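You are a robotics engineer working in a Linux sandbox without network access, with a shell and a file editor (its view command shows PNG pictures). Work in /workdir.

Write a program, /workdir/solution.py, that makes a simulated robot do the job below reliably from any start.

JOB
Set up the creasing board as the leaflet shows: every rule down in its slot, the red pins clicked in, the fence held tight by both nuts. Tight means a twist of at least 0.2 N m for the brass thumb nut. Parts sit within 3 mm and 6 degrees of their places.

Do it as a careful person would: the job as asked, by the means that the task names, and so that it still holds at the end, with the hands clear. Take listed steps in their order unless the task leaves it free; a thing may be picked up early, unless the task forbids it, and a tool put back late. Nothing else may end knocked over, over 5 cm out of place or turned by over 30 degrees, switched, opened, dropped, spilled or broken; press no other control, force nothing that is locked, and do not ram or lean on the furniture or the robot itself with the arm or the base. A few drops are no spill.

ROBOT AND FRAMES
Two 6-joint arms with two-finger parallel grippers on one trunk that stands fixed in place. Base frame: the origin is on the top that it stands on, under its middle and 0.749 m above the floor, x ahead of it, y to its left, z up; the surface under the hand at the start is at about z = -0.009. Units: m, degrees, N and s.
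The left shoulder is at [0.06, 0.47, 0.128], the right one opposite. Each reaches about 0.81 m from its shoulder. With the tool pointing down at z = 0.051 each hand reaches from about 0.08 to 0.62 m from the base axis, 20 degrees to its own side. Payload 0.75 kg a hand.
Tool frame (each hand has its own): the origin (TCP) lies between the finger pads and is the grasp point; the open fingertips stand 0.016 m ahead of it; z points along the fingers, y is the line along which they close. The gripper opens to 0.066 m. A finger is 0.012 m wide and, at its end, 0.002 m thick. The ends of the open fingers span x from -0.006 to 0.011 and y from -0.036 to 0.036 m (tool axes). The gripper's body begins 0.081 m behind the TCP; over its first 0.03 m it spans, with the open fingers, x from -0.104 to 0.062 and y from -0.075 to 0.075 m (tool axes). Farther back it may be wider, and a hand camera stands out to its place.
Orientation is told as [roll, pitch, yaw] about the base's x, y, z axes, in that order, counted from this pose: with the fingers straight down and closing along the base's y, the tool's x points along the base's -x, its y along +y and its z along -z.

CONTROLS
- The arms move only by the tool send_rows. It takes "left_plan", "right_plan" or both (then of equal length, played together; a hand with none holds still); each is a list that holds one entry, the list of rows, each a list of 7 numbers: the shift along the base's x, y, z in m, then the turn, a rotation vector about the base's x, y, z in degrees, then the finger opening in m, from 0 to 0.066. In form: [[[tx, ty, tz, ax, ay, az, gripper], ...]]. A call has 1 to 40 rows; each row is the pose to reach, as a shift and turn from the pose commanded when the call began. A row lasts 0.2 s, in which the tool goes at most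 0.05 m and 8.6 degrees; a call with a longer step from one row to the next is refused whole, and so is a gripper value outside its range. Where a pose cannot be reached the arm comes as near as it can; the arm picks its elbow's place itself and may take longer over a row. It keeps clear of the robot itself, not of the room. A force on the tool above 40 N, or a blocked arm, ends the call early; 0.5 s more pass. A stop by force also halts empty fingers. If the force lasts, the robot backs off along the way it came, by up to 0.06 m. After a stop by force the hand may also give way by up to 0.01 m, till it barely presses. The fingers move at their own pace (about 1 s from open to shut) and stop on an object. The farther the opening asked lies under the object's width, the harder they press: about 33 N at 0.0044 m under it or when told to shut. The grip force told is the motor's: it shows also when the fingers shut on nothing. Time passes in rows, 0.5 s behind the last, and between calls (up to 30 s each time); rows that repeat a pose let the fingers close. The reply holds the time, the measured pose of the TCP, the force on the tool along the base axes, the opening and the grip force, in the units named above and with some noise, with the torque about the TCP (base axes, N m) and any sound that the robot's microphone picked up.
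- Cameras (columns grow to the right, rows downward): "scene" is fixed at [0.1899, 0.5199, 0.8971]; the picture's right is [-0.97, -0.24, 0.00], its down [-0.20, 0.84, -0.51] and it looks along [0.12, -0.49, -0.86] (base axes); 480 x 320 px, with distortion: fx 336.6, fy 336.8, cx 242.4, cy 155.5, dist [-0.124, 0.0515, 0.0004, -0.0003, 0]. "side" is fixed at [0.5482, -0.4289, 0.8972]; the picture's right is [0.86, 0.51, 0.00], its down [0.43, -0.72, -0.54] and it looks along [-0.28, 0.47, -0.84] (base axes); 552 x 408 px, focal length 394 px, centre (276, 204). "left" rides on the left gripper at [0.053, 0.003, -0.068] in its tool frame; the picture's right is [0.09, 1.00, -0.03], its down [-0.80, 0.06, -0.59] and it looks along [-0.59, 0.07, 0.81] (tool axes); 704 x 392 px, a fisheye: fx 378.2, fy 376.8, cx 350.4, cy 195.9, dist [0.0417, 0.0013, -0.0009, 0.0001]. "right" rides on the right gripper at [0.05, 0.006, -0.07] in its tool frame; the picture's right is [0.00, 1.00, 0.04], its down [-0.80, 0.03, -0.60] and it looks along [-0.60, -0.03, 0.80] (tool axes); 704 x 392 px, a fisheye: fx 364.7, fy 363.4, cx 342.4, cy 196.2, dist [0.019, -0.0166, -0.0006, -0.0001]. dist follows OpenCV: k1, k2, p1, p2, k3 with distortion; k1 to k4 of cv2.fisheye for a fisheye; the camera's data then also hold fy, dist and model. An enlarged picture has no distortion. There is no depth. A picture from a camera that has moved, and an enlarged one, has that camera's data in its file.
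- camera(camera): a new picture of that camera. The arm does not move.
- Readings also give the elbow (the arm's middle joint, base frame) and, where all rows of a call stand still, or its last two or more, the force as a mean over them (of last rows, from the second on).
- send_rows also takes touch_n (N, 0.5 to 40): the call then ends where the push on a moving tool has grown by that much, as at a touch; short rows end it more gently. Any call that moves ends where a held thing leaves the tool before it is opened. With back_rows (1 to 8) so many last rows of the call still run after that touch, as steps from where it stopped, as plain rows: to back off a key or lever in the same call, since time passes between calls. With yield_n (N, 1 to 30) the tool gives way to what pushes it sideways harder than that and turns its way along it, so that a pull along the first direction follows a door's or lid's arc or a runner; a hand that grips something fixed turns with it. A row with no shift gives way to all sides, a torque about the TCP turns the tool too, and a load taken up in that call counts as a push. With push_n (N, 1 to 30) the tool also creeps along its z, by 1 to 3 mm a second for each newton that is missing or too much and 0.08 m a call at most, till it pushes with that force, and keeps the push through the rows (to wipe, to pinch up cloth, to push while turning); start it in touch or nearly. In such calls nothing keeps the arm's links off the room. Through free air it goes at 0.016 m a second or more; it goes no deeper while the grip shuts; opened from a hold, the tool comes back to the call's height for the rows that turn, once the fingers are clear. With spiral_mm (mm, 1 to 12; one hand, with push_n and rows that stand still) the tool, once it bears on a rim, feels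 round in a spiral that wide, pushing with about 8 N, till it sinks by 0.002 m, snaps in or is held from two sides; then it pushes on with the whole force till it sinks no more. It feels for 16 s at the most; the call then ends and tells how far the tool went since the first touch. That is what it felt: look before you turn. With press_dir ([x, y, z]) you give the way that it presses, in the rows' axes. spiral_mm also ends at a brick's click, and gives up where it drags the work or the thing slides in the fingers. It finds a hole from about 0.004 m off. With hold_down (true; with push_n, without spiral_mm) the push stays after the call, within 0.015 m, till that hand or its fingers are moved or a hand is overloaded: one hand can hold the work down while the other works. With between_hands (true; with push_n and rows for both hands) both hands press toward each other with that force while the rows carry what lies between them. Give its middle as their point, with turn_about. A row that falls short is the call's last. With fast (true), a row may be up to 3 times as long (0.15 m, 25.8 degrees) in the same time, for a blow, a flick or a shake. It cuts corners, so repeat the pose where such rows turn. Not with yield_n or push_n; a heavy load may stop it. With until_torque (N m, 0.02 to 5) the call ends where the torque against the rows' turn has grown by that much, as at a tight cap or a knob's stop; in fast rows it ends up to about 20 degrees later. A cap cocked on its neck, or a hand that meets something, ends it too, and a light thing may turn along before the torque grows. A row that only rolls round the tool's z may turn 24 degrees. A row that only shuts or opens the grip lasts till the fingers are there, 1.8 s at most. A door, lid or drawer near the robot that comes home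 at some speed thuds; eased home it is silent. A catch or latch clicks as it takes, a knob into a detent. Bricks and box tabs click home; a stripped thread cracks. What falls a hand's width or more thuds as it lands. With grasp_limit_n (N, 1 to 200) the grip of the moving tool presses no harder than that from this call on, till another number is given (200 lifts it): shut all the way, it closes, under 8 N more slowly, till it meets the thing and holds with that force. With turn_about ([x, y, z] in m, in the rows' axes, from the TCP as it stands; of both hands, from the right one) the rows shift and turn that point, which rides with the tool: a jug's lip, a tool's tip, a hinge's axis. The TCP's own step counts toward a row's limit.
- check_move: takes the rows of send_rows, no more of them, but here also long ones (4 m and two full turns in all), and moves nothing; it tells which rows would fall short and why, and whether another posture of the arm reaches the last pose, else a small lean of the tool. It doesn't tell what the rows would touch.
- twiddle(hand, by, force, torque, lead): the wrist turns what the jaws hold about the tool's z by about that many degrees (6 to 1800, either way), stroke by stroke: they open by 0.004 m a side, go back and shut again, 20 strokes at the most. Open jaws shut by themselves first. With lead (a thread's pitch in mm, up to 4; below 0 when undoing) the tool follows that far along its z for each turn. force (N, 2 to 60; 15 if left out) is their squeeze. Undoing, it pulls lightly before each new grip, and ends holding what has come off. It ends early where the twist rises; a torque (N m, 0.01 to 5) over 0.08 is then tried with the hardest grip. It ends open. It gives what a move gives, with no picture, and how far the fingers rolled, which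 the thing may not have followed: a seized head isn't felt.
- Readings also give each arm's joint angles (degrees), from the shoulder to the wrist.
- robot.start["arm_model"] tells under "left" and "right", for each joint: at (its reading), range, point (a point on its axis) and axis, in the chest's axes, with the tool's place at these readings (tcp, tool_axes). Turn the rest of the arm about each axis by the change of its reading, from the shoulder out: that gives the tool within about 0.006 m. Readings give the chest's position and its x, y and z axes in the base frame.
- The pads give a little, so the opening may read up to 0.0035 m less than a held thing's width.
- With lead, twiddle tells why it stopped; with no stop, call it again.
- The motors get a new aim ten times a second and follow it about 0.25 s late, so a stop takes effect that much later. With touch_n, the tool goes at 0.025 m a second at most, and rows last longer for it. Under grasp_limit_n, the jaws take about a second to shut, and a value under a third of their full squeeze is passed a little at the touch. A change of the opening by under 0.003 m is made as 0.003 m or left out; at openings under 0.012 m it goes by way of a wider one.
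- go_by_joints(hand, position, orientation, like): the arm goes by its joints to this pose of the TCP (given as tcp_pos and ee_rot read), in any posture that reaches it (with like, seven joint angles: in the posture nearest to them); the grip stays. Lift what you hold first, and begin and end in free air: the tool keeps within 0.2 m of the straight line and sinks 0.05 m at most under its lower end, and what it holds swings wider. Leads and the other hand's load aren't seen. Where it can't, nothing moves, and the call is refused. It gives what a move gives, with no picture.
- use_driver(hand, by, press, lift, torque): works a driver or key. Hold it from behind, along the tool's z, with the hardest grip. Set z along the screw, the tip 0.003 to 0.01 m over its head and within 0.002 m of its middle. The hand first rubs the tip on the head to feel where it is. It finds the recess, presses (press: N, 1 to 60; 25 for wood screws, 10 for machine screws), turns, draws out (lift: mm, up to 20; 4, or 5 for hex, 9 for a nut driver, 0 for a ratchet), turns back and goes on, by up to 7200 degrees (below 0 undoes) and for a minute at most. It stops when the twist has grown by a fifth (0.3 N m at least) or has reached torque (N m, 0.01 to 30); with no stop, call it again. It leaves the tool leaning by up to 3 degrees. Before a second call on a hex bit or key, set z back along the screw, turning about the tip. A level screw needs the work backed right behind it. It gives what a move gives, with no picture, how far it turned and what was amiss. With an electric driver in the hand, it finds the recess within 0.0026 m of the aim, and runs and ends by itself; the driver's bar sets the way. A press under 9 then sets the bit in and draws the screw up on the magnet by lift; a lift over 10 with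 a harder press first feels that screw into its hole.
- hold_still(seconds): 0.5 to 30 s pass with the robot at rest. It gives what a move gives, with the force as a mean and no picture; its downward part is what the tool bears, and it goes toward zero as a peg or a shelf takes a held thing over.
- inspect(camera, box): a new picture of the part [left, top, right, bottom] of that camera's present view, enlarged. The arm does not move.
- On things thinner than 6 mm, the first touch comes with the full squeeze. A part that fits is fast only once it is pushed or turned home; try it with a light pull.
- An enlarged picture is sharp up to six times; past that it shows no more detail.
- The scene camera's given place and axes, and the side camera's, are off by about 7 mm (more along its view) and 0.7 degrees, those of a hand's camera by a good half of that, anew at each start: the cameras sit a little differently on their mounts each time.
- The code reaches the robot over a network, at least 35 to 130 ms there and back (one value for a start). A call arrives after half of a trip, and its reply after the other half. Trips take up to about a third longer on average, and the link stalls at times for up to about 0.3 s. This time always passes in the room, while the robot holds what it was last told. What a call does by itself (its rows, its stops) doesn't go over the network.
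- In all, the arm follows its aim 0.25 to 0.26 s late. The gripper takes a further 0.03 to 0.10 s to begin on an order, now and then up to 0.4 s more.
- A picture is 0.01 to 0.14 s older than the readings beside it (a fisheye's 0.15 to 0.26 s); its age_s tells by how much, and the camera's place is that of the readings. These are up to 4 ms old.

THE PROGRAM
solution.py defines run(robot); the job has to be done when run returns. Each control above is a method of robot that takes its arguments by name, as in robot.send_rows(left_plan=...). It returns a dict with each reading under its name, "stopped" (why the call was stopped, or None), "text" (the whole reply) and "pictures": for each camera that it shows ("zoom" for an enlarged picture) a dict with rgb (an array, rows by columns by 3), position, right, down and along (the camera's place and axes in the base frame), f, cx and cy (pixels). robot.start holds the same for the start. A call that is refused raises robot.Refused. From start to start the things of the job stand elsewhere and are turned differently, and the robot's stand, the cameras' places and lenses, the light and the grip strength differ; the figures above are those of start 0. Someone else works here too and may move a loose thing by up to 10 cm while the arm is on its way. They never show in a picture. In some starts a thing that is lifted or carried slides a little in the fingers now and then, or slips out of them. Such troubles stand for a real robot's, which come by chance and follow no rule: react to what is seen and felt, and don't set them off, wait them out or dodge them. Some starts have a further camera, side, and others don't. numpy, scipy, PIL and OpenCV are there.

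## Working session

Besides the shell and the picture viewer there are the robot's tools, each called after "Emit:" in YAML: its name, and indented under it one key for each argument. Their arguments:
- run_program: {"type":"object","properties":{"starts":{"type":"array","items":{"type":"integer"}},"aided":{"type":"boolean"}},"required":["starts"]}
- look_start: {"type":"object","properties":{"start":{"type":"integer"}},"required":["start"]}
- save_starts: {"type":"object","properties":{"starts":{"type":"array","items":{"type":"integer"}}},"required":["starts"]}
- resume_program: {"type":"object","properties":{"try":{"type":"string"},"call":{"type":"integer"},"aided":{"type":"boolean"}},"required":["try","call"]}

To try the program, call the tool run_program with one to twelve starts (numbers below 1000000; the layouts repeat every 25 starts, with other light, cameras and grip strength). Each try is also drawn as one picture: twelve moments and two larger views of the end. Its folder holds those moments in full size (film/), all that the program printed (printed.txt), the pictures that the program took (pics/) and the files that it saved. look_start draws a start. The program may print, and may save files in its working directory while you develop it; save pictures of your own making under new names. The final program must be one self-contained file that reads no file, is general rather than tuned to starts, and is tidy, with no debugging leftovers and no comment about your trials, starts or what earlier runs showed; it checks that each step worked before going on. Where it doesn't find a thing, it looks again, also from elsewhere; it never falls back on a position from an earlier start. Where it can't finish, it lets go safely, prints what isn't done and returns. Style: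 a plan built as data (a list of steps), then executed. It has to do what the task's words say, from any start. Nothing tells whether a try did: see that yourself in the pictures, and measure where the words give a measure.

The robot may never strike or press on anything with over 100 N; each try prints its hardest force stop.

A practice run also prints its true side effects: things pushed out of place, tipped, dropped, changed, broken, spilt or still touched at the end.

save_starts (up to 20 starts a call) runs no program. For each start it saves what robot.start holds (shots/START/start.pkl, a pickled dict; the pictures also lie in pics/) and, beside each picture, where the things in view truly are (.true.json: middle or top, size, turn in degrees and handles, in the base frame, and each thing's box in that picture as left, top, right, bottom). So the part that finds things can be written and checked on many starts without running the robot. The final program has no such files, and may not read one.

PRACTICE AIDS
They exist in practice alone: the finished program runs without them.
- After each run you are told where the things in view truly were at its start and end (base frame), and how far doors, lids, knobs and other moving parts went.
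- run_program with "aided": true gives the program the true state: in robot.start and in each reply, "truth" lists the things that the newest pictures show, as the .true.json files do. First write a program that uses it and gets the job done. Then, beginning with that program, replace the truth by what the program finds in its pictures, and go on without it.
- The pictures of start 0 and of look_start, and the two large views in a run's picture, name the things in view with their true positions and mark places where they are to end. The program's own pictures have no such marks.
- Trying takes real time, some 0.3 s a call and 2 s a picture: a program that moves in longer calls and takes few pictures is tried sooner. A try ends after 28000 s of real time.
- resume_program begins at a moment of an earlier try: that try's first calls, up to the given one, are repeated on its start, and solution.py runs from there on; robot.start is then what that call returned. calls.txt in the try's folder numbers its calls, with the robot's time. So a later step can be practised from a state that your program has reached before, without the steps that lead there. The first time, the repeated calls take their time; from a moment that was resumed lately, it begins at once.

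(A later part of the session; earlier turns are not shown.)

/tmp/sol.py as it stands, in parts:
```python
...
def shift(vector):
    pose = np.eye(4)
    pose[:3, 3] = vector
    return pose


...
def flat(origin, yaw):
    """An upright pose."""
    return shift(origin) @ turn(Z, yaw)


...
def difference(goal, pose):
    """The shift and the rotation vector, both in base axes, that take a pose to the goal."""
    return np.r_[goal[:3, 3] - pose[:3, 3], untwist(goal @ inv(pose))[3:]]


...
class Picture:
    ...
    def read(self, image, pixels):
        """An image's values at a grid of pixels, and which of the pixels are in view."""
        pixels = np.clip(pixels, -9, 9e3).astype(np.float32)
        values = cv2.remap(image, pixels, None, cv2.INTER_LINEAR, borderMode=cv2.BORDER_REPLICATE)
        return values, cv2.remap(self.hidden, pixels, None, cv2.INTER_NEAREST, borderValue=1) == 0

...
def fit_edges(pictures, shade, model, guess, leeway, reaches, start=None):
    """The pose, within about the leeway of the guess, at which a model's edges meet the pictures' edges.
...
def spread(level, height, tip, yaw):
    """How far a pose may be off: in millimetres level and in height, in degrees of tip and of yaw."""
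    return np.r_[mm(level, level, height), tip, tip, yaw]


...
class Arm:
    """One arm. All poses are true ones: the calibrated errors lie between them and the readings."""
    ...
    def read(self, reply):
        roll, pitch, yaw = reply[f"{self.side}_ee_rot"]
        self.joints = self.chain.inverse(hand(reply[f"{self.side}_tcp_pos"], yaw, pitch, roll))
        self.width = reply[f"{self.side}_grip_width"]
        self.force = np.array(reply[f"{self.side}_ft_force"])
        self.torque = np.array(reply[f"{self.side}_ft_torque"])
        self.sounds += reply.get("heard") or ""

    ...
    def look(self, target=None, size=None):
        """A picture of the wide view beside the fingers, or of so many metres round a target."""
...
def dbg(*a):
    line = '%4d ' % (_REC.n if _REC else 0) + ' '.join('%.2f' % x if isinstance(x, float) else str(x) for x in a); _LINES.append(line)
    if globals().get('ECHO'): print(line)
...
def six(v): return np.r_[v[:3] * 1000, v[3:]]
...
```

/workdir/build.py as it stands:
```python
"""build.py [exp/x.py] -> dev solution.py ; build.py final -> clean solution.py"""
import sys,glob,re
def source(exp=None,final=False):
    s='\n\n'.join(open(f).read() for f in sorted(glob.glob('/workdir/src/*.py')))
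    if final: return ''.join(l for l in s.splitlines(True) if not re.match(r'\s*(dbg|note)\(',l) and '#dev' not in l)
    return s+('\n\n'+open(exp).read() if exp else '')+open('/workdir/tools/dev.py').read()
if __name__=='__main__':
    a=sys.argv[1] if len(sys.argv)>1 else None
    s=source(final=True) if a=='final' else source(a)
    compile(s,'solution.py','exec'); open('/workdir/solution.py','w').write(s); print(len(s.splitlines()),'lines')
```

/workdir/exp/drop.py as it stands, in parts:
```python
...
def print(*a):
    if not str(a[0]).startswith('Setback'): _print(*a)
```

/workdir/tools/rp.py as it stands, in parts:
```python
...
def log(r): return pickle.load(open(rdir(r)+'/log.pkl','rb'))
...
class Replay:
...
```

```bash
cd /workdir && ls -d runs/049* | tail -3; d=$(ls -d runs/049*448); grep -v "creep\|track" $d/dbg.txt | head -60; cat tools/shw.py; cat src/60_bench.py
```

```text
runs/049_start446
runs/049_start447
runs/049_start448
   5 find_board [(322, 0.95), (246, 0.8)] [320.69 170.41  18.55] -92.54 0.96
  11 stiction left [0.19 0.72 0.28 0.25 0.13 0.26]
  13 view left 277 0.92 [-3.19  3.62 -1.46 -0.65  0.32  0.11]
  15 view left 166 0.98 [-2.35  6.2  -4.22  0.03  0.31  0.16]
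  17 view left 250 0.98 [ 0.2   0.55 -0.04 -0.02  0.05  0.04]
  19 view left 160 0.94 [-0.86 -0.03  0.29  0.05  0.06 -0.04]
  21 view left 241 0.96 [ 0.29  1.45 -0.28 -0.2   0.13  0.01]
  23 view left 206 0.92 [ 0.31  0.06  0.2  -0.03 -0.01  0.01]
  25 view left 189 0.90 [-0.12 -0.06 -0.21 -0.03  0.   -0.  ]
  27 view left 153 0.94 [ 0.17 -0.02  0.04  0.14 -0.13 -0.02]
  29 view left 266 0.95 [-0.17  0.09 -0.29 -0.06  0.07 -0.01]
  31 view left 184 0.87 [-0.02  0.25 -0.23 -0.04 -0.02 -0.  ]
  33 fingers left 93 0.97 [-0.05  0.08  0.77  0.15  0.05  0.66]
  35 fingers left 90 0.98 [-0.01  0.05  0.17  0.07  0.06 -0.07]
  35 errors 2.61 [-0.03  0.01 -0.   -0.14 -0.26 -0.  ] [-0.    0.43 -0.07  0.41 -0.53  1.46] [ 0.19  3.78  1.61 -0.21  0.06 -0.57] [331.38 167.64  18.71 -93.38]
  42 stiction right [0.15 0.77 0.32 0.05 0.32 0.2 ]
  44 view right 52 0.19 [ 9.22  5.11  3.63 -3.46  0.1  -1.34]
  44 find_board [(95, 0.36), (62, 0.24)] [348.52 223.34  11.08] -5.25 2.53
  46 view right 27 0.14 [-3.18 -5.74  5.67  0.79  1.69 -0.25]
  46 find_board [(74, 0.38), (102, 0.5)] [355.33 232.72  13.52] -5.16 1.72
  48 view right 13 0.10 [-0.76 -1.65  0.02  0.23 -1.32 -0.39]
  48 find_board [(45, 0.2), (50, 0.32)] [395.6  169.35  37.96] -96.27 5.75
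  50 view right 6 0.11 [ 0.   -4.47 -0.47 -0.08 -0.13 -0.79]
  50 find_board [(29, 1.0), (24, 0.47)] [329.49 172.77  28.9 ] -94.61 1.88
  52 view right 48 1.00 [-4.68 -0.8  12.69  0.9   2.64 -1.4 ]
  52 find_board [(40, 0.62), (35, 0.45)] [336.36 160.11  24.76] -4.50 3.25
  54 view right 72 0.31 [25.77  1.39  9.88  1.34  2.32 -1.52]
  54 find_board [(162, 0.87), (79, 0.39)] [334.32 179.43  30.53] -94.80 2.72
  56 view right 77 0.96 [ 3.57 -8.68 -0.77  0.24 -0.26 -0.02]
  58 view right 66 0.89 [-0.01 -0.61 -0.63  0.12  0.04 -0.08]
  58 TROUBLE the right camera got too few views of the board
  68 find_board [(326, 0.94), (247, 0.78)] [326.62 164.38  21.53] -93.85 0.07
  74 stiction left [ 0.09  0.73  0.33  0.18  0.14 -0.04]
  76 view left 301 0.93 [-0.03 -0.39 -0.36  0.01  0.03  0.04]
  78 view left 169 0.98 [-2.62  6.65 -3.7   0.05  0.3   0.14]
  80 view left 305 0.98 [ 0.11  0.64 -0.15 -0.03  0.06  0.01]
  82 view left 227 0.92 [ 0.27 -0.39  0.34 -0.04  0.12 -0.02]
  84 view left 266 0.96 [-0.01  0.42 -0.37 -0.06  0.09 -0.01]
  86 view left 260 0.96 [ 0.19  0.04  0.12 -0.03 -0.01  0.01]
  88 view left 236 0.91 [ 0.27  0.03  0.05 -0.01 -0.03  0.  ]
  90 view left 214 0.89 [-0.26 -0.25 -0.13 -0.13  0.02  0.  ]
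  92 view left 280 0.94 [ 0.09  0.02  0.06 -0.02  0.02 -0.01]
  94 view left 222 0.85 [-0.15 -0.08 -0.01  0.03 -0.03 -0.04]
  96 fingers left 94 0.98 [0.02 0.15 0.98 0.15 0.   0.65]
  98 fingers left 91 0.99 [ 0.03  0.09  0.19  0.08  0.06 -0.05]
  98 errors 2.61 [-0.01 -0.01  0.03 -0.16 -0.27 -0.  ] [-0.    0.44 -0.06  0.43 -0.53  1.46] [ 0.25  3.75  1.6  -0.21  0.04 -0.56] [331.52 167.77  18.73 -93.4 ]
 105 stiction right [0.13 0.75 0.4  0.16 0.24 0.18]
 107 view right 55 0.20 [ 6.77  4.92 -0.05 -5.8   1.16 -1.39]
 107 find_board [(97, 0.34), (64, 0.25)] [348.73 223.51  11.02] -5.27 2.52
 109 view right 27 0.14 [-3.   -5.42  6.59  0.76  1.46 -0.23]
 109 find_board [(77, 0.4), (96, 0.48)] [355.53 231.56  14.19] -5.17 1.55
 111 view right 12 0.09 [-1.35 -0.48 -1.17  0.05 -1.1  -0.04]
 111 find_board [(47, 0.22), (46, 0.3)] [370.48 184.53   4.31] 82.85 3.00
 113 view right 6 0.12 [ 0.   -4.67  0.02 -0.09 -0.16 -0.84]
 113 find_board [(24, 1.0), (19, 0.41)] [329.28 172.97  29.23] -94.66 1.86
 115 view right 47 1.00 [-3.92 -1.17 12.6   0.69  2.29 -1.49]
 115 find_board [(40, 0.62), (32, 0.44)] [336.18 159.45  24.36] -4.65 2.84
 117 view right 71 0.30 [25.98  1.32  9.58  1.34  2.32 -1.5 ]
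 117 find_board [(170, 0.91), (79, 0.4)] [334.24 179.35  30.41] -94.79 2.68
 119 view right 78 0.96 [ 3.36 -8.77 -1.5   0.04 -0.52  0.1 ]
"""shw.py cols scale run:n,n,n run:n.. : montage of given pictures"""
import sys; sys.path.insert(0,'/workdir/tools')
from rp import *
ims=[]
for a in sys.argv[3:]:
    r,ns=a.split(':')
    for n in map(int,ns.split(',')): ims.append(cv2.putText(up(img(r,n)),f'{r.split("start")[-1]}:{n}',(10,690),0,1.6,(255,255,0),3))
mont(ims,int(sys.argv[1]),'/workdir/v/a.png',float(sys.argv[2]))
# --------------------------------------------------------------------------------------- the bench

CRUISE = 0.10
CLUTTER = 0.05
ARM_BASE = 0.128
LEAFLET_SLOPE = 1.9
LEAFLET_ZONE = grid((0.39, -0.6), (0.80, 0.7), 0.005)
SURVEY = [(0.27, 0.17, 0), (0.38, 0.20, 0), (0.24, 0.20, -165), (0.30, 0.36, 0),
          (0.30, 0.04, -80), (0.50, 0.33, 0), (0.12, 0.16, -90), (0.30, 0.40, 130)]
HAND_FLANKS = np.array([mm(0, y, z) for y, z in ((-42, 0), (42, 0), (-42, -90), (42, -90), (0, -200))])
FINGER_POINTS = corners(mm(-10, -30, -20), mm(10, 30, 10))
BODY_POINTS = np.vstack([corners(mm(x, -y, -150), mm(x, y, z)) for x, y, z in (
    (75, 22, -58), (55, 45, -70), (25, 75, -81), (-25, 75, -81), (-65, 45, -81), (-104, 25, -81), (-130, 25, -110))])


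@dataclass(eq=False)
class Place:
    """Where a part sits in the board's frame.

    On its way down the part first meets the board at entry above that, and it stops at catch above
    that until it is clicked in or screwed down. Play is the share of the usual room that it has.
    """
    kind: Kind
    pose: np.ndarray
    entry: float = 0.0
    catch: float = 0.0
    play: float = 1.0


RULE_PLACES = [Place(RULES[length], slot, 0.012) for length, slot in SLOTS]
HOLDER_PLACES = [Place(RULES[length], lifted(slot, 0.003)) for length, slot in HOLDER_SLOTS]
PIN_PLACES = [Place(PIN, shift(hole + 0.010 * Z), 0.010, 0.0055) for hole in PIN_HOLES]
FENCE_PLACE = Place(FENCE, shift(np.mean(STUDS, 0) + 0.009 * Z), STUD_HEIGHT, play=0.5)
NUT_PLACES = [Place(NUT, shift(stud + 0.025 * Z), STUD_HEIGHT - 0.018, 0.006) for stud in STUDS]


class NoView(Trouble):
    """There is no room for the hand to look at a place."""


class Bench:
    """What is known of the bench, with the means to move about over it and to look at it."""

    def __init__(self, robot):
        self.robot = robot
        self.arms = [Arm(robot, side) for side in ("left", "right")]
        self.board = Block("board", BOARD_HALF, SLOTS, board_edges)
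        self.holder = Block("rule holder", HOLDER_HALF, HOLDER_SLOTS, holder_edges)
        self.holder_home = None
        self.table = 0.0
        self.leaflet_foot = np.ones(LEAFLET_ZONE.shape[1])
        self.stock, self.filled, self.fastened = list(HOLDER_PLACES), [], []
        self.lead, self.tried = None, []
        self.setbacks, self.troubled = 0, False

    def begin_part(self):
        self.lead, self.tried = None, []
        for arm in self.arms:
            arm.sounds = ""

    def survey(self):
        """Calibrates the arms, and finds the board, the leaflet and the rule holder."""
        for arm in self.arms[::-1]:
            arm.park()
        self.board.pose = calibrate(self.arms)
        self.table = self.board.pose[2, 3] - BOARD_HEIGHT
        pictures = []
        for arm, y in zip(self.arms[::-1], (-0.12, 0.26)):
            self.travel(arm, hand([0.30, y, 0.26], 0, -18))
            pictures.append(arm.look())
            gain = BENCH_TINT / self.bench_colour(pictures[-1])
            arm.balance *= gain / gain.mean()
        self.map_leaflet(pictures)
        self.locate(self.holder)
        self.orient_holder()
        note(balance=[a.balance for a in self.arms], holder_home=self.holder_home, holder=self.holder.pose)
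        return True

    def bench_colour(self, picture):
        colours, seen = picture.read(cv2.blur(picture.rgb, (5, 5)), picture.project(grid((0.2, -0.5), (0.5, 0.6), 0.005) + self.table * Z))
        colours = colours[seen]
        greenness = excess(colours[:, 1], colours[:, 0])
        return np.median(colours[greenness > np.percentile(greenness, 60)], 0)

    def orient_holder(self):
        """The holder's outline does not tell which way round it is; the long rule in its first slot does."""
        place = HOLDER_PLACES[0]
        for pose in (self.holder.pose, self.holder.pose @ turn(Z, 180)):
            slot = pose @ place.pose
            if fit_crest(self.stereo(slot, place.kind.radius), place.kind, slot) is not None:
                self.holder_home = self.holder.pose = pose
                return
        raise Trouble("the rule holder shows no long rule")

    def map_leaflet(self, pictures):
        """Finds, for each y, the x at which the foot of a standing leaflet begins."""
        paper, bare = np.zeros((2, *LEAFLET_ZONE.shape[:2]), bool)
        for picture in pictures:
            ground = chroma(*self.bench_colour(picture))[0, 0]
            found, seen = picture.read(picture.channel(chroma), picture.project(LEAFLET_ZONE + self.table * Z))
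            loss = ground[0] - found[..., 0]
            bare |= seen & (loss < 2.5)
            paper |= seen & (loss > 2.5) & (found[..., 1] < ground[1] + 20)
        paper = ndimage.binary_opening(paper & ~bare, np.ones((2, 5)))
        ahead = ndimage.uniform_filter(paper * 1.0, (21, 3), origin=(-10, 0))
        foot = np.where(paper & (ahead > 0.5), LEAFLET_ZONE[..., 0], 1.0).min(0)
        self.leaflet_foot = ndimage.minimum_filter(ndimage.grey_opening(foot, 37), 9)
        note(foot=self.leaflet_foot, stiction=[a.stiction for a in self.arms])

    def other(self, arm):
        return self.arms[arm is self.arms[0]]

    def beyond_leaflet(self, points):
        return points[..., 0] - np.interp(points[..., 1], LEAFLET_ZONE[0, :, 1], self.leaflet_foot)

    def room(self, arm, pose):
        """How far the hand at this pose keeps from the leaflet, the robot itself and what lies about."""
        load = arm.load.kind.at(arm.load.pose) if arm.load else []
        points = apply(pose, np.vstack([BODY_POINTS, FINGER_POINTS, *load]))
        heights = points[:, 2] - self.table
        trunk = norm((points[:, :2] * [1, arm.mirror]).clip(0), axis=1) - np.where(heights < 0.115, 0.062, 0.04)
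        leaflet = (heights - LEAFLET_SLOPE * self.beyond_leaflet(points)) / np.hypot(1, LEAFLET_SLOPE)
        base = norm((apply(pose, HAND_FLANKS) - arm.chain.shoulder)[:, :2], axis=1) - ARM_BASE + 0.09 * HAND_FLANKS[:, 2]
        return min(trunk.min(), leaflet.min(), heights[:len(BODY_POINTS)].min() - CLUTTER + 0.02,
                   base.min() + 1.2 * max(0, pose[2, 3] - 0.07))

    def clearance(self, points):
        """How far the points keep from the parts that are in their places and from the blocks' sides."""
        boxes = [(self.board.pose @ place.pose, place.kind.half) for place in self.filled]
        boxes += [(lifted(block.pose, -0.015), block.half + 0.010 * Z) for block in (self.board, self.holder)
                  if points[:, 2].min() < block.pose[2, 3] - 0.005]
        return min(((abs(apply(inv(pose), points)) - half).max(1).min() for pose, half in boxes), default=np.inf)

    def travel(self, arm, goal, alone=True):
        """Takes the hand to the goal over everything on the bench and round the leaflet and the trunk."""
        if alone:
            self.park(self.other(arm))
        start, end = arm.joints, arm.joints_for(goal)
        here, there = arm.pose[:3, 3], goal[:3, 3]
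        legs = int(max(norm((there - here)[:2]) / 0.1, abs(end - start).max() / 25) + 0.85)
        refuge = np.array([0.24, 0.18 * arm.mirror, max(here[2], there[2], 0.2)])
        way = []
        for share in np.linspace(0, 1, legs + 1) if legs else ():
            pose = arm.tool_at(start + share * (end - start))
            pose[:3, 3] = np.maximum(here + share * (there - here), [-1, -1, self.table + CRUISE])
            for _ in range(30):
                if arm.reaches(pose, -4) and self.room(arm, pose) > 0.02:
                    way.append(pose)
                    break
                pose[:3, 3] += 0.006 * unit(refuge - pose[:3, 3])
        arm.move(*way, goal)

    def park(self, arm):
        if not arm.parked:
            self.travel(arm, hand(PARKING * [1, arm.mirror, 1], -20 * arm.mirror, 5), alone=False)
            arm.park()

    def vantage(self, arm, target, distance, sidestep=0 * X):
        """A pose from which, and from a sidestep to either side of which, the camera sees the target.

        After a setback it looks from another side.
        """
        bearing, liked = heading(target - arm.chain.shoulder), (0, 90, -90)[self.setbacks % 3]
        options = [(abs(lean) + abs(yaw - liked) / 6, hand(target, bearing + yaw, lean) @ shift([-0.025, 0, -distance]))
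                   for yaw in range(-150, 151, 30) for lean in (0, -8, 8, -16, 16, -24, 24, -32, 32, -40)]
        for _, pose in sorted(options, key=first):
            ends = [shift(side * sidestep) @ pose for side in (-1, 1)]
            if all(arm.reaches(end, 2) and self.room(arm, end) > 0.025 for end in ends):
                return pose
        raise NoView(f"the {arm.side} camera cannot get a view")

    def nearest_arm(self, point):
        """The arm to look at a point with; one that is already out is preferred."""
        return min(self.arms, key=lambda arm: max(norm(point - arm.chain.shoulder), 0.62) + 0.01 * arm.parked)

    def look_from(self, arm, pose, target=None, size=None):
        if not arm.load and arm.opening < OPEN:
            arm.grip(OPEN)
        self.travel(arm, pose)
        return arm.look(target, size)

    def stereo(self, pose, radius):
        """Two pictures of what lies within the radius of a pose, from either side of its x axis."""
        point, sidestep = pose[:3, 3], 0.045 * turn(Z, heading(pose[:3, 0]))[:3, 1]
        arm = self.nearest_arm(point)
        middle = self.vantage(arm, point, 0.09 + radius, sidestep)
        return [self.look_from(arm, shift(side * sidestep) @ middle, point, 0.04 + 1.4 * radius) for side in (-1, 1)]

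    def wide_views(self, arm):
        """Pictures of the whole bench, one at a time, beginning with this arm's side."""
        for arm in (arm, self.other(arm)):
            for x, y, yaw in SURVEY:
                pose = hand([x, y * arm.mirror, 0.26], yaw * arm.mirror, 5)
                if arm.reaches(pose) and self.room(arm, pose) > 0.025:
                    yield self.look_from(arm, pose)

    def fit_block(self, block, picture, guess, leeway, reaches):
        if block is self.board:
            solids = [solid for place in self.filled for solid in place.kind.at(guess @ place.pose)]
        else:
            solids = [self.board.top()]
        return fit_edges([picture.without(solids)], woodiness, block.edges, guess, leeway, reaches)

    def track(self, block, picture):
        """Brings a block's pose up to date from a picture; false if it is no longer about there."""
        fit = self.fit_block(block, picture, block.pose, spread(3, 0.3, 0.05, 1), (12, 7, 4, 2.5))
        if block is self.holder and fit.support < 0.85 and self.rediscover(block, picture):
            return True
        dbg('track', block.name, fit.matched, fit.support, six(difference(fit.pose, block.pose)))
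        if fit.support < 0.7 or fit.matched < 15:
            return False
        block.pose = flat(fit.pose[:3, 3], heading(fit.pose[:3, 0]))
        note(**{block.name.split()[-1]: block.pose})
        return True

    def rediscover(self, block, picture):
        height = self.table + (BOARD_HEIGHT if block is self.board else HOLDER_HEIGHT)
        guess = match_wooden(picture.without([] if block is self.board else [self.board.top()]), height, block.half, block.slots)
        if block.pose is not None and guess[:3, 0] @ block.pose[:3, 0] < 0:
            guess = guess @ turn(Z, 180)
        fit = self.fit_block(block, picture, guess, spread(10, 0.3, 0.05, 4), (18, 12, 8, 5, 3, 2.5))
        dbg('rediscover', block.name, fit.matched, fit.support, fit.pose[:3, 3] * 1000, heading(fit.pose[:3, 0]))
        if fit.support < 0.65 or fit.matched < 35:
            return False
        block.pose = flat(fit.pose[:3, 3], heading(fit.pose[:3, 0]))
        return True

    def locate(self, block, arm=None):
        """Looks where the block is now: first where it was, then all over the bench."""
        wide_views, radius = self.wide_views(arm or self.arms[0]), norm(block.half)
        for _ in range(4):
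            if block.pose is not None:
                middle = block.pose[:3, 3]
                viewer = arm or self.nearest_arm(middle)
                picture = self.look_from(viewer, self.vantage(viewer, middle, 1.1 * radius), middle, radius + 0.04)
                if self.track(block, picture):
                    return
                if self.rediscover(block, picture):
                    continue
            if not any(self.rediscover(block, picture) for picture in wide_views):
                break
        raise Trouble(f"the {block.name} is not to be found")

    def height_over(self, place, pose):
        """How far a part at this pose stands over its seat; infinite if it is not at the place at all."""
        seat, points = self.board.pose @ place.pose, np.vstack(place.kind.solids)
        local = max(place.kind.alike(inv(seat) @ pose), key=np.trace)
        gaps = apply(local, points) - points
        return gaps[:, 2].max() if norm(gaps[:, :2], axis=1).max() < 0.006 else np.inf

    def remember(self, pose):
        """Keeps where the part in work was last, counted from the board, which may get shifted."""
        self.lead = inv(self.board.pose) @ pose


# ----------------------------------------------------------------------------------- finding parts

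# The wide pictures are searched for a part's colour again and again, with these multiples of its least shade.
STRICTNESS = (1.2, 0.9, 1.6, 0.7)


def at_rest(bench, kind, pose):
    """Takes the small errors out of the pose of a part that lies or stands on a level surface."""
    axes = np.vstack([np.eye(3), -np.eye(3)] + [symmetry[:3, 1] for symmetry in kind.symmetries])
    up = max(axes @ pose[:3, :3].T, key=lambda axis: axis[2])
    level = twist(np.r_[0, 0, 0, np.degrees(np.cross(up, Z))]) @ pose
    level[:3, 3] = pose[:3, 3]
    if abs(np.vstack(kind.at(level)) - np.vstack(kind.at(pose))).max() > 0.002:
        return pose
    gap = kind.gap_below(level, bench.table)
    return lifted(level, -gap) if -0.003 < gap < 0.002 else level


def is_installed(bench, kind, eye, ray):
    """Whether a line of sight meets a part of this kind that is in its place already."""
    return any(norm(np.cross((bench.board.pose @ place.pose)[:3, 3] - eye, ray)) < 0.012
               for place in bench.filled if place.kind is kind)


def base_distance(bench, pose):
    return min(norm((pose[:3, 3] - arm.chain.shoulder)[:2]) for arm in bench.arms)


def is_within_reach(bench, pose):
    in_area = (WORK_AREA[0] < pose[:2, 3]).all() and (pose[:2, 3] < WORK_AREA[1]).all()
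    return in_area and 0.11 < base_distance(bench, pose) < 0.75 and bench.beyond_leaflet(pose[:3, 3]) < 0.03


def leads(bench, picture, kind, strictness):
    """The rough poses at which a wide picture shows something of the part's colour and size."""
    def on_bench(pixel):
        ray = picture.ray(pixel)
        return picture.eye + ray * (bench.table + 0.012 - picture.eye[2]) / min(ray[2], -0.01)

    mask = np.uint8((picture.channel(kind.shade) > strictness * kind.least_shade) & (picture.hidden == 0))
    outlines, _ = cv2.findContours(cv2.morphologyEx(mask, cv2.MORPH_OPEN, np.ones((3, 3))), cv2.RETR_EXTERNAL, cv2.CHAIN_APPROX_NONE)
    found = []
    for outline in outlines:
        along, middle = cv2.fitLine(outline, cv2.DIST_L2, 0, 0.01, 0.01).reshape(2, 2)
        ray, point = picture.ray(middle), on_bench(middle)
        pose = flat(point, heading(on_bench(middle + along) - point))
        if ray[2] > -0.5 or not is_within_reach(bench, pose) or is_installed(bench, kind, picture.eye, ray):
            continue
        expected = np.count_nonzero(picture.silhouette(np.vstack(kind.at(pose @ kind.rests[0]))))
        misfit = abs(np.log((cv2.contourArea(outline) + len(outline) / 2) / (expected + 1)))
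        if misfit < 0.9:
            found.append((misfit, pose))
    dbg('leads', kind.name, [(round(float(m), 2), p[:3, 3] * 1000) for m, p in found])
    return [pose for _, pose in sorted(found, key=first)]


def slots(block, places, kind):
    return [block.pose @ place.pose for place in places if place.kind is kind]


def free_slots(bench, kind):
    return slots(bench.board, [place for place in RULE_PLACES if place not in bench.filled], kind)


def shows_underside(bench, pose):
    """Looks into the nearer hole of the fence: only on its top is it countersunk."""
    arm = bench.nearest_arm(pose[:3, 3])
    hole = min(apply(pose, [mm(-60, 0, 9), mm(60, 0, 9)]), key=lambda hole: norm(hole - arm.chain.shoulder))
    return not is_countersunk(bench.look_from(arm, bench.vantage(arm, hole, 0.09), hole, 0.02), hole)


def identify(bench, kind, lead):
    """Looks closely at a lead, and gives the pose of the loose part there with the pictures, or None."""
    point = lead[:3, 3]
    if not kind.is_bar:
        lead = flat(point, heading(point - bench.nearest_arm(point).chain.shoulder))
    try:
        pictures = bench.stereo(lead, kind.radius)
    except NoView:
        return None
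    for slot in free_slots(bench, kind) + slots(bench.holder, HOLDER_PLACES, kind):
        pose = fit_crest(pictures, kind, slot) if norm(slot[:3, 3] - point) < 0.025 else None
        if pose is not None:
            return pose, []
    pose = pose_from_stereo(pictures, kind, point, bench.table)
    if pose is None or is_installed(bench, kind, pose[:3, 3], Z):
        return None
    bench.remember(pose)
    if kind is FENCE and tilt(pose) < 45 and shows_underside(bench, pose):
        pose = pose @ ON_HEAD
    if kind is NUT and tilt(pose) < 45 and shows_boss(pictures, pose):
        pose = pose @ shift(0.004 * Z) @ ON_HEAD
    return at_rest(bench, kind, pose), pictures


def whereabouts(bench, kind):
    """The leads to follow for a loose part: where it was last, in the holder, and all over the bench."""
    arm, stock = bench.arms[1], []
    if bench.lead is not None:
        bench.locate(bench.board)
        lead, bench.lead = bench.board.pose @ bench.lead, None
        yield lead
        arm = bench.nearest_arm(lead[:3, 3])
    if kind in RULES.values():
        bench.locate(bench.holder)
        stock = sorted(slots(bench.holder, bench.stock, kind), key=lambda slot: base_distance(bench, slot))
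        if len(stock) >= len(free_slots(bench, kind)):
            yield from stock
        yield from slots(bench.holder, [place for place in HOLDER_PLACES if place not in bench.stock], kind)
        yield from free_slots(bench, kind)
    refuted = []
    for strictness, pictures in zip(STRICTNESS, itertools.tee(bench.wide_views(arm), len(STRICTNESS))):
        for lead in (lead for picture in pictures for lead in leads(bench, picture, kind, strictness)):
            if sum(norm(lead[:3, 3] - point) < 0.02 for point in refuted) < 2:
                yield lead
                refuted.append(lead[:3, 3])
    yield from stock


def find(bench, kind):
    """The pose of a part of this kind that is not yet done with, and pictures of its surroundings."""
    for lead in whereabouts(bench, kind):
        sighting = identify(bench, kind, lead)
        if sighting:
            return sighting
    raise Trouble(f"no loose {kind.name} is to be seen")
```

```bash
cd /workdir/tools && python3 shw.py 4 0.5 049_start448:44,46,48,50,52,54,56,58
```

```text
(no output)
```

View /workdir/v/a.png

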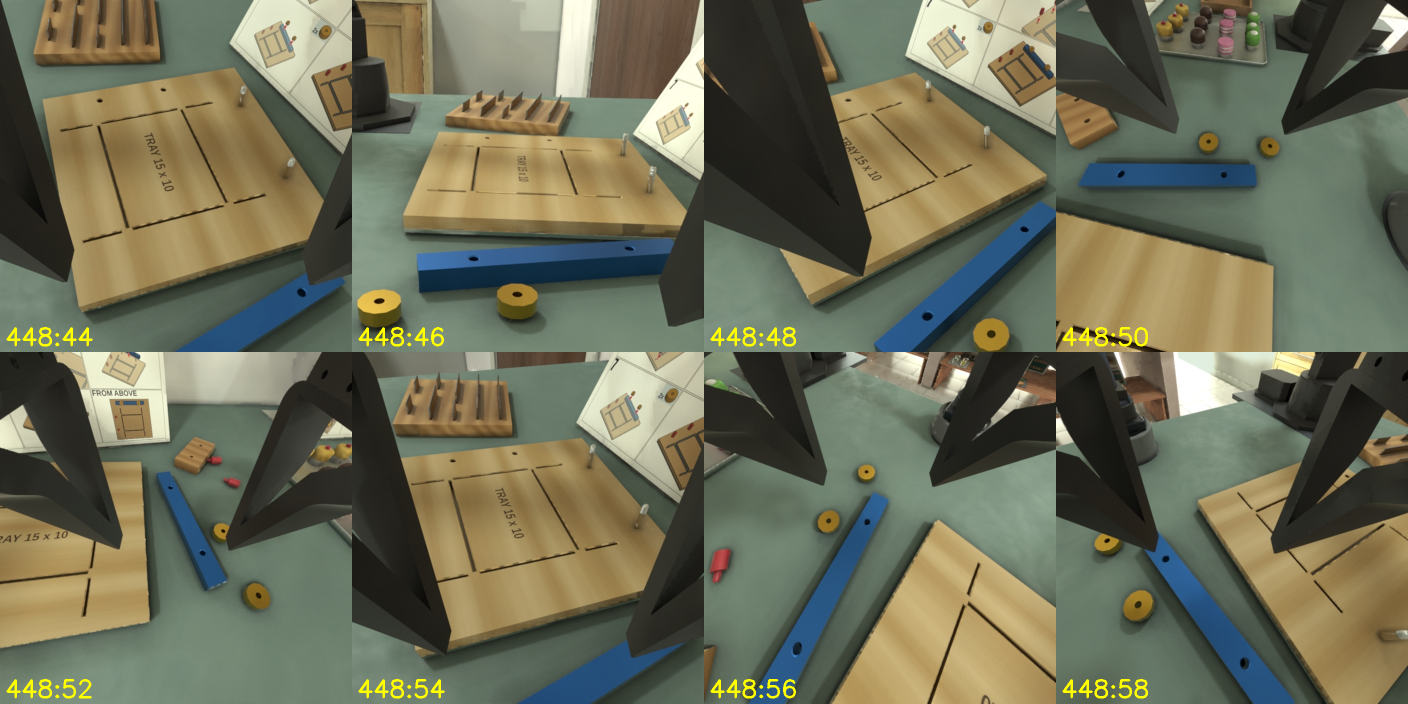

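```bash
cd /workdir/tools && cat ed.py && cat > _k.py <<'E'
from rp import *
import time as T
ECHO=False
# first view of each arm in the calibration of many runs: raw (uncalibrated) error and success of multi-start
OFF=sorted(itertools.product((0,-0.016,0.016),repeat=3),key=norm)
def multi(p,board):
    for i,o in enumerate(OFF):
        f=fit_edges([p],woodiness,board_edges,shift(o)@board,spread(15,15,3,3),(16,10,5,3,2.5))
        if f.support>0.85 and f.matched>=50: return i,f
    return None,None
for d in sorted(glob.glob('/workdir/runs/049*'))+sorted(glob.glob('/workdir/runs/046*')):
    L=log(d); R=Replay(d); A={h:Arm(R,h) for h in('left','right')}
    txt=open(d+'/dbg.txt').read().splitlines()
    e=[l for l in txt if ' errors ' in l][0]; st=np.array(e.rsplit('[',1)[1].strip(']').split(),float)
    board=flat(st[:3]/1000,st[3])
    ns=[int(l.split()[0]) for l in txt if ' view right' in l][:3]
    out=[]
    for n in ns:
        m=n
        while 'left_tcp_pos' not in L[m][2]: m-=1
        a=A['right']; a.read(L[m][2]); R.n=n-1; p=a.look()
        t=T.time(); i,f=multi(p,board)
        out.append(f'{i} '+(f'{f.matched} {f.support:.2f} {np.round(six(difference(f.pose,board)),0)}' if f else '')+f' {T.time()-t:.1f}s')
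    print(d[-3:],' | '.join(out))
    log.cache_clear()
E
python3 _k.py 2>&1 | grep -v find_board
```

```text
def edit(p):
    global s,path
    import glob
    path=glob.glob(f'/workdir/src/{p}*')[0] if '/' not in p else p; s=open(path).read()
def rep(a,b):
    global s
    assert s.count(a)==1,(s.count(a),a)
    s=s.replace(a,b); open(path,'w').write(s)
437 0 253 1.00 [-16.  -3.   4.   2.   3.  -2.] 0.0s | 26 173 0.95 [11.  0. 25.  3.  2. -4.] 0.4s | 0 163 1.00 [-15.  -1.   6.   2.   3.  -2.] 0.0s
438 1 253 1.00 [ -4. -17.  -7.  -2.   2.   1.] 0.0s | 5 161 0.96 [-19.  -2.  -2.  -0.   2.   1.] 0.1s | 7 138 1.00 [ -7. -19. -12.  -2.   2.   0.] 0.1s
439 1 281 0.96 [ 10. -13.  -7.  -2.   0.  -0.] 0.0s | 1 157 0.90 [ -4.  -3. -16.  -1.   2.   2.] 0.0s | 8 178 0.85 [ 12. -12. -10.  -2.   0.  -0.] 0.1s
440 0 248 0.99 [ -2. -12.  -0.  -1.  -2.  -2.] 0.0s | 1 170 0.93 [-11. -11.  -8.  -1.  -0.  -1.] 0.0s | 0 182 0.99 [ -0. -14.   4.  -1.  -2.  -2.] 0.0s
441 0 253 1.00 [ 5.  5.  7.  1.  1. -2.] 0.0s | 16 175 0.94 [16.  1. 13.  1.  1. -2.] 0.2s | 0 121 1.00 [ 7.  5. 10.  2.  1. -2.] 0.0s
442 0 270 1.00 [-1.  7.  3.  2.  1. -1.] 0.0s | 2 156 0.93 [14.  4. 13.  2.  0. -2.] 0.0s | 0 133 0.94 [-1.  6.  7.  2.  1. -1.] 0.0s
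443 0 252 0.98 [ 0. -7. -6. -2.  0.  0.] 0.0s | 0 172 0.92 [-10.   0.  -3.  -1.   1.   0.] 0.0s | 0 176 0.98 [  2. -10.  -9.  -2.   0.  -0.] 0.0s
444 1 262 0.99 [-9. -7. -9. -1. -0.  2.] 0.0s | 11 155 0.93 [-20.  -2. -10.  -1.  -1.   3.] 0.2s | 1 150 1.00 [-11.  -7. -12.  -2.  -0.   2.] 0.0s
445 0 264 1.00 [ 5. -1.  6. -0. -4.  2.] 0.0s | 11 128 0.95 [-18. -15. -18.  -3.  -3.   3.] 0.1s | 2 167 0.99 [ 2.  2. 11. -0. -4.  2.] 0.0s
446 3 243 1.00 [  6. -23.  -0.  -2.  -2.  -2.] 0.1s | 13 159 0.89 [-10. -24. -21.  -3.  -0.  -1.] 0.2s | 3 170 0.98 [  8. -22.   2.  -2.  -2.  -2.] 0.1s
447 0 251 1.00 [ 1.  3.  3. -0.  0. -0.] 0.0s | 0 170 0.91 [ 6. -1.  3. -0.  0. -0.] 0.0s | 0 148 0.99 [ 0.  4.  3. -0.  0. -0.] 0.0s
448 2 263 0.95 [ 6. 14. 13.  2. -1. -2.] 0.0s | 2 169 0.92 [15.  3.  8.  0. -1. -2.] 0.0s | 10 121 0.90 [ 8. 13. 23.  3. -1. -1.] 0.1s
400 2 273 0.98 [22. 14. -1.  0. -2. -0.] 0.0s | 6 150 0.90 [22.  4. -6. -1. -1. -0.] 0.1s | 2 199 0.99 [22. 16.  7.  1. -2.  0.] 0.0s
401 2 224 0.96 [ 3. 21.  6.  4.  1. -3.] 0.0s | None  0.3s | 2 192 0.99 [ 0. 19. 11.  4.  2. -3.] 0.0s
402 16 266 1.00 [29. 17.  1.  0. -2.  1.] 0.3s | 0 113 0.88 [23.  9. -7. -1. -2.  1.] 0.0s | 16 227 1.00 [30. 19.  7.  1. -2.  1.] 0.2s
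403 0 268 1.00 [ 2. 10. -0.  1.  1. -1.] 0.0s | 10 170 0.92 [13. 13. 15.  2.  1. -2.] 0.1s | 0 232 1.00 [ 6. 12.  4.  1.  1. -1.] 0.0s
404 None  0.4s | None  0.3s | None  0.4s
405 0 308 0.98 [-10.   4.  -0.   2.   4.  -3.] 0.0s | 26 140 0.97 [23.  7. 24.  4.  3. -4.] 0.3s | 0 230 1.00 [-10.   5.  -1.   2.   4.  -3.] 0.0s
406 0 252 0.98 [ 0.  7.  4.  1. -0.  0.] 0.0s | 0 173 0.94 [ 2. -2.  3. -0. -1. -0.] 0.0s | 2 126 0.97 [-1.  9. 10.  1. -0.  0.] 0.0s
407 2 262 0.99 [-1. 16.  6.  3.  2. -3.] 0.0s | None  0.3s | 2 172 0.99 [ 3. 15.  9.  3.  3. -3.] 0.0s
408 0 259 1.00 [ 8.  3. -1. -1. -3.  3.] 0.0s | 11 143 0.92 [-19.  -1. -22.  -3.  -2.   5.] 0.1s | 0 98 0.98 [ 5.  3. -2. -2. -3.  4.] 0.0s
409 2 254 1.00 [ 0. 11.  5.  3.  4. -2.] 0.0s | None  0.3s | 2 167 0.98 [ 3. 13. 11.  3.  4. -3.] 0.0s
410 0 244 0.99 [ 3.  7.  3. -0. -1.  2.] 0.0s | None  0.3s | 0 178 0.99 [ 1.  8.  4. -1. -1.  2.] 0.0s
411 0 252 1.00 [  4. -15.   0.   0.   2.  -5.] 0.0s | 6 174 0.94 [ 26. -12.   4.   1.   3.  -5.] 0.1s | 0 155 0.99 [  6. -18.  -2.   1.   3.  -5.] 0.0s
```

```bash
cd /workdir/tools && grep -A3 "stiction right" ../runs/046_start404/dbg.txt; sed -i 's/^OFF=.*/OFF=sorted(itertools.product(*[np.arange(-2,3)*0.015]*2,(0,-0.015,0.015)),key=norm)/' _k.py && python3 _k.py 2>&1 | grep -v find_board | cut -c1-170
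```

```text
  42 stiction right [0.14 0.84 0.12 0.13 0.38 0.22]
  44 view right 4 0.02 [-1.53 -4.    7.39 -0.51 -0.65  0.2 ]
  44 find_board [(228, 1.0), (170, 0.86)] [321.1  109.76   3.26] -1.75 6.26
  46 view right 186 0.96 [ 8.43 -0.53  2.48  0.19  0.54 -0.36]
437 0 253 1.00 [-16.  -3.   4.   2.   3.  -2.] 0.0s | 58 173 0.95 [11.  0. 25.  3.  2. -4.] 0.7s | 0 163 1.00 [-15.  -1.   6.   2.   3.  -2.] 0.0s
438 2 253 1.00 [ -4. -17.  -7.  -2.   2.   1.] 0.0s | 1 161 0.96 [-19.  -2.  -2.  -0.   2.   1.] 0.0s | 7 138 1.00 [ -7. -19. -12.  -2.   2.   0.] 0.1s
439 2 276 0.95 [ 10. -13.  -7.  -2.   0.  -0.] 0.0s | 3 155 0.89 [ -4.  -3. -16.  -1.   2.   2.] 0.0s | 12 178 0.85 [ 12. -13. -10.  -2.   0.  -0.] 0.2s
440 0 248 0.99 [ -2. -12.  -0.  -1.  -2.  -2.] 0.0s | 1 170 0.93 [-11. -11.  -8.  -1.  -0.  -1.] 0.0s | 0 182 0.99 [ -0. -14.   4.  -1.  -2.  -2.] 0.0s
441 0 253 1.00 [ 5.  5.  7.  1.  1. -2.] 0.0s | 17 175 0.94 [16.  2. 13.  1.  1. -2.] 0.2s | 0 121 1.00 [ 7.  5. 10.  2.  1. -2.] 0.0s
442 0 270 1.00 [-1.  7.  3.  2.  1. -1.] 0.0s | 4 156 0.93 [14.  4. 13.  2.  0. -2.] 0.1s | 0 133 0.94 [-1.  6.  7.  2.  1. -1.] 0.0s
443 0 252 0.98 [ 0. -7. -6. -2.  0.  0.] 0.0s | 0 172 0.92 [-10.   0.  -3.  -1.   1.   0.] 0.0s | 0 176 0.98 [  2. -10.  -9.  -2.   0.  -0.] 0.0s
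444 1 262 0.99 [-9. -7. -9. -1. -0.  2.] 0.0s | 7 155 0.93 [-20.  -2. -10.  -1.  -1.   3.] 0.1s | 1 150 1.00 [-11.  -7. -12.  -2.  -0.   2.] 0.0s
445 0 264 1.00 [ 5. -1.  6. -0. -4.  2.] 0.0s | 8 128 0.95 [-18. -15. -18.  -3.  -3.   3.] 0.1s | 4 167 0.99 [ 2.  2. 11. -0. -4.  2.] 0.1s
446 2 243 1.00 [  6. -23.  -0.  -2.  -2.  -2.] 0.0s | 7 160 0.90 [-10. -24. -21.  -3.  -0.  -1.] 0.1s | 2 171 0.99 [  8. -22.   2.  -2.  -2.  -2.] 0.0s
447 0 251 1.00 [ 1.  3.  3. -0.  0. -0.] 0.0s | 0 170 0.91 [ 6. -1.  3. -0.  0. -0.] 0.0s | 0 148 0.99 [ 0.  4.  3. -0.  0. -0.] 0.0s
448 14 263 0.95 [ 7. 14. 13.  2. -1. -2.] 0.2s | 4 168 0.92 [15.  3.  8.  0. -1. -2.] 0.1s | 14 123 0.91 [ 7. 13. 23.  3. -1. -1.] 0.2s
400 6 278 0.99 [22. 14. -1.  0. -2. -0.] 0.1s | 6 151 0.91 [22.  4. -6. -1. -1. -0.] 0.1s | 4 199 0.99 [22. 16.  7.  1. -2.  0.] 0.1s
401 5 225 0.96 [ 3. 21.  6.  4.  1. -3.] 0.1s | None  0.9s | 4 191 0.99 [ 0. 19. 11.  4.  2. -3.] 0.1s
402 17 266 1.00 [29. 17.  1.  0. -2.  1.] 0.3s | 0 113 0.88 [23.  9. -7. -1. -2.  1.] 0.0s | 17 227 1.00 [30. 19.  7.  1. -2.  1.] 0.2s
403 0 268 1.00 [ 2. 10. -0.  1.  1. -1.] 0.0s | 14 170 0.92 [13. 13. 15.  2.  1. -2.] 0.2s | 0 232 1.00 [ 6. 12.  4.  1.  1. -1.] 0.0s
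404 59 228 1.00 [ 40. -25.  -8.  -5.  -4.  -2.] 0.8s | None  0.9s | 65 146 0.94 [ 44. -27. -13.  -4.  -4.  -2.] 0.8s
405 0 308 0.98 [-10.   4.  -0.   2.   4.  -3.] 0.0s | 74 140 0.97 [23.  7. 24.  4.  3. -4.] 0.8s | 0 230 1.00 [-10.   5.  -1.   2.   4.  -3.] 0.0s
406 0 252 0.98 [ 0.  7.  4.  1. -0.  0.] 0.0s | 0 173 0.94 [ 2. -2.  3. -0. -1. -0.] 0.0s | 4 126 0.97 [-1.  9. 10.  1. -0.  0.] 0.1s
407 4 262 0.99 [-1. 16.  6.  3.  2. -3.] 0.1s | None  0.8s | 4 172 0.99 [ 3. 15.  9.  3.  3. -3.] 0.1s
408 0 259 1.00 [ 8.  3. -1. -1. -3.  3.] 0.0s | 19 143 0.92 [-19.  -1. -22.  -3.  -2.   5.] 0.2s | 0 98 0.98 [ 5.  3. -2. -2. -3.  4.] 0.0s
409 1 255 1.00 [ 0. 11.  5.  3.  4. -2.] 0.0s | None  0.9s | 4 168 0.99 [ 3. 13. 11.  3.  4. -3.] 0.1s
410 0 244 0.99 [ 3.  7.  3. -0. -1.  2.] 0.0s | None  0.8s | 0 178 0.99 [ 1.  8.  4. -1. -1.  2.] 0.0s
411 0 252 1.00 [  4. -15.   0.   0.   2.  -5.] 0.0s | 6 174 0.94 [ 26. -12.   4.   1.   3.  -5.] 0.1s | 0 155 0.99 [  6. -18.  -2.   1.   3.  -5.] 0.0s
```

```bash
cd /workdir/tools && sed -i 's/^OFF=.*/OFF=sorted(itertools.product(range(-8,9,2),repeat=2),key=norm)/; s/shift(o)@board/p.pose@twist(np.r_[0,0,0,o,0.0])@inv(p.pose)@board/' _k.py && python3 _k.py 2>&1 | grep -v find_board | cut -c1-170
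```

```text
437 0 253 1.00 [-16.  -3.   4.   2.   3.  -2.] 0.0s | 13 173 0.95 [11.  0. 25.  3.  2. -4.] 0.2s | 0 163 1.00 [-15.  -1.   6.   2.   3.  -2.] 0.0s
438 4 253 1.00 [ -4. -17.  -7.  -2.   2.   1.] 0.1s | 3 161 0.96 [-19.  -2.  -2.  -0.   2.   1.] 0.0s | 4 138 1.00 [ -7. -19. -12.  -2.   2.   0.] 0.1s
439 2 278 0.95 [ 10. -13.  -7.  -2.   0.  -0.] 0.0s | 4 155 0.89 [ -4.  -3. -16.  -1.   2.   2.] 0.1s | 7 179 0.86 [ 12. -13. -10.  -2.   0.  -0.] 0.1s
440 0 248 0.99 [ -2. -12.  -0.  -1.  -2.  -2.] 0.0s | 4 170 0.93 [-11. -11.  -8.  -1.  -0.  -1.] 0.1s | 0 182 0.99 [ -0. -14.   4.  -1.  -2.  -2.] 0.0s
441 0 253 1.00 [ 5.  5.  7.  1.  1. -2.] 0.0s | 1 176 0.95 [16.  2. 13.  1.  1. -2.] 0.0s | 0 121 1.00 [ 7.  5. 10.  2.  1. -2.] 0.0s
442 0 270 1.00 [-1.  7.  3.  2.  1. -1.] 0.0s | 1 156 0.93 [14.  4. 13.  2.  0. -2.] 0.0s | 0 133 0.94 [-1.  6.  7.  2.  1. -1.] 0.0s
443 0 252 0.98 [ 0. -7. -6. -2.  0.  0.] 0.0s | 0 172 0.92 [-10.   0.  -3.  -1.   1.   0.] 0.0s | 0 176 0.98 [  2. -10.  -9.  -2.   0.  -0.] 0.0s
444 4 262 0.99 [-9. -7. -9. -1. -0.  2.] 0.1s | 3 155 0.93 [-20.  -2. -10.  -1.  -1.   3.] 0.1s | 4 150 1.00 [-11.  -7. -12.  -2.  -0.   2.] 0.1s
445 0 264 1.00 [ 5. -1.  6. -0. -4.  2.] 0.0s | 8 128 0.95 [-18. -15. -18.  -3.  -3.   3.] 0.1s | 1 167 0.99 [ 2.  2. 11. -0. -4.  2.] 0.0s
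446 7 243 1.00 [  6. -23.  -0.  -2.  -2.  -2.] 0.1s | 4 159 0.89 [-10. -24. -21.  -3.  -0.  -1.] 0.1s | 2 170 0.98 [  8. -22.   2.  -2.  -2.  -2.] 0.0s
447 0 251 1.00 [ 1.  3.  3. -0.  0. -0.] 0.0s | 0 170 0.91 [ 6. -1.  3. -0.  0. -0.] 0.0s | 0 148 0.99 [ 0.  4.  3. -0.  0. -0.] 0.0s
448 1 263 0.95 [ 6. 14. 13.  2. -1. -2.] 0.0s | 2 168 0.92 [15.  3.  8.  0. -1. -2.] 0.0s | 9 122 0.90 [ 8. 14. 22.  3. -1. -1.] 0.1s
400 1 278 0.99 [22. 14. -1.  0. -2. -0.] 0.0s | 2 150 0.90 [22.  4. -6. -1. -1. -0.] 0.0s | 1 199 0.99 [22. 16.  7.  1. -2.  0.] 0.0s
401 1 221 0.94 [ 3. 21.  6.  4.  1. -3.] 0.0s | 15 149 0.85 [40.  6. 24.  3.  0. -5.] 0.2s | 1 191 0.99 [ 1. 19. 11.  4.  2. -3.] 0.0s
402 5 266 1.00 [29. 17.  1.  0. -2.  1.] 0.1s | 0 113 0.88 [23.  9. -7. -1. -2.  1.] 0.0s | 9 227 1.00 [30. 19.  7.  1. -2.  1.] 0.1s
403 0 268 1.00 [ 2. 10. -0.  1.  1. -1.] 0.0s | 1 171 0.93 [13. 13. 15.  2.  1. -2.] 0.0s | 0 232 1.00 [ 6. 12.  4.  1.  1. -1.] 0.0s
404 33 228 1.00 [ 40. -25.  -8.  -5.  -4.  -2.] 0.5s | 28 188 0.96 [  3. -20. -43.  -5.   0.   1.] 0.4s | 26 146 0.94 [ 44. -27. -13.  -4.  -4.  -2.] 0.4s
405 0 308 0.98 [-10.   4.  -0.   2.   4.  -3.] 0.0s | 13 140 0.97 [23.  7. 24.  4.  3. -4.] 0.2s | 0 230 1.00 [-10.   5.  -1.   2.   4.  -3.] 0.0s
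406 0 252 0.98 [ 0.  7.  4.  1. -0.  0.] 0.0s | 0 173 0.94 [ 2. -2.  3. -0. -1. -0.] 0.0s | 1 126 0.97 [-1.  9. 10.  1. -0.  0.] 0.0s
407 1 262 0.99 [-1. 16.  6.  3.  2. -3.] 0.0s | 9 146 0.92 [27. 10. 25.  3.  2. -4.] 0.1s | 1 172 0.99 [ 3. 15.  9.  3.  3. -3.] 0.0s
408 0 259 1.00 [ 8.  3. -1. -1. -3.  3.] 0.0s | 8 143 0.92 [-19.  -1. -22.  -3.  -2.   5.] 0.1s | 0 98 0.98 [ 5.  3. -2. -2. -3.  4.] 0.0s
409 1 255 1.00 [ 0. 11.  5.  3.  4. -2.] 0.0s | 21 161 0.93 [45. 13. 32.  4.  2. -5.] 0.3s | 1 168 0.99 [ 3. 13. 11.  3.  4. -3.] 0.0s
410 0 244 0.99 [ 3.  7.  3. -0. -1.  2.] 0.0s | None  1.0s | 0 178 0.99 [ 1.  8.  4. -1. -1.  2.] 0.0s
411 0 252 1.00 [  4. -15.   0.   0.   2.  -5.] 0.0s | 2 173 0.94 [ 26. -12.   4.   1.   3.  -5.] 0.0s | 0 155 0.99 [  6. -18.  -2.   1.   3.  -5.] 0.0s
```

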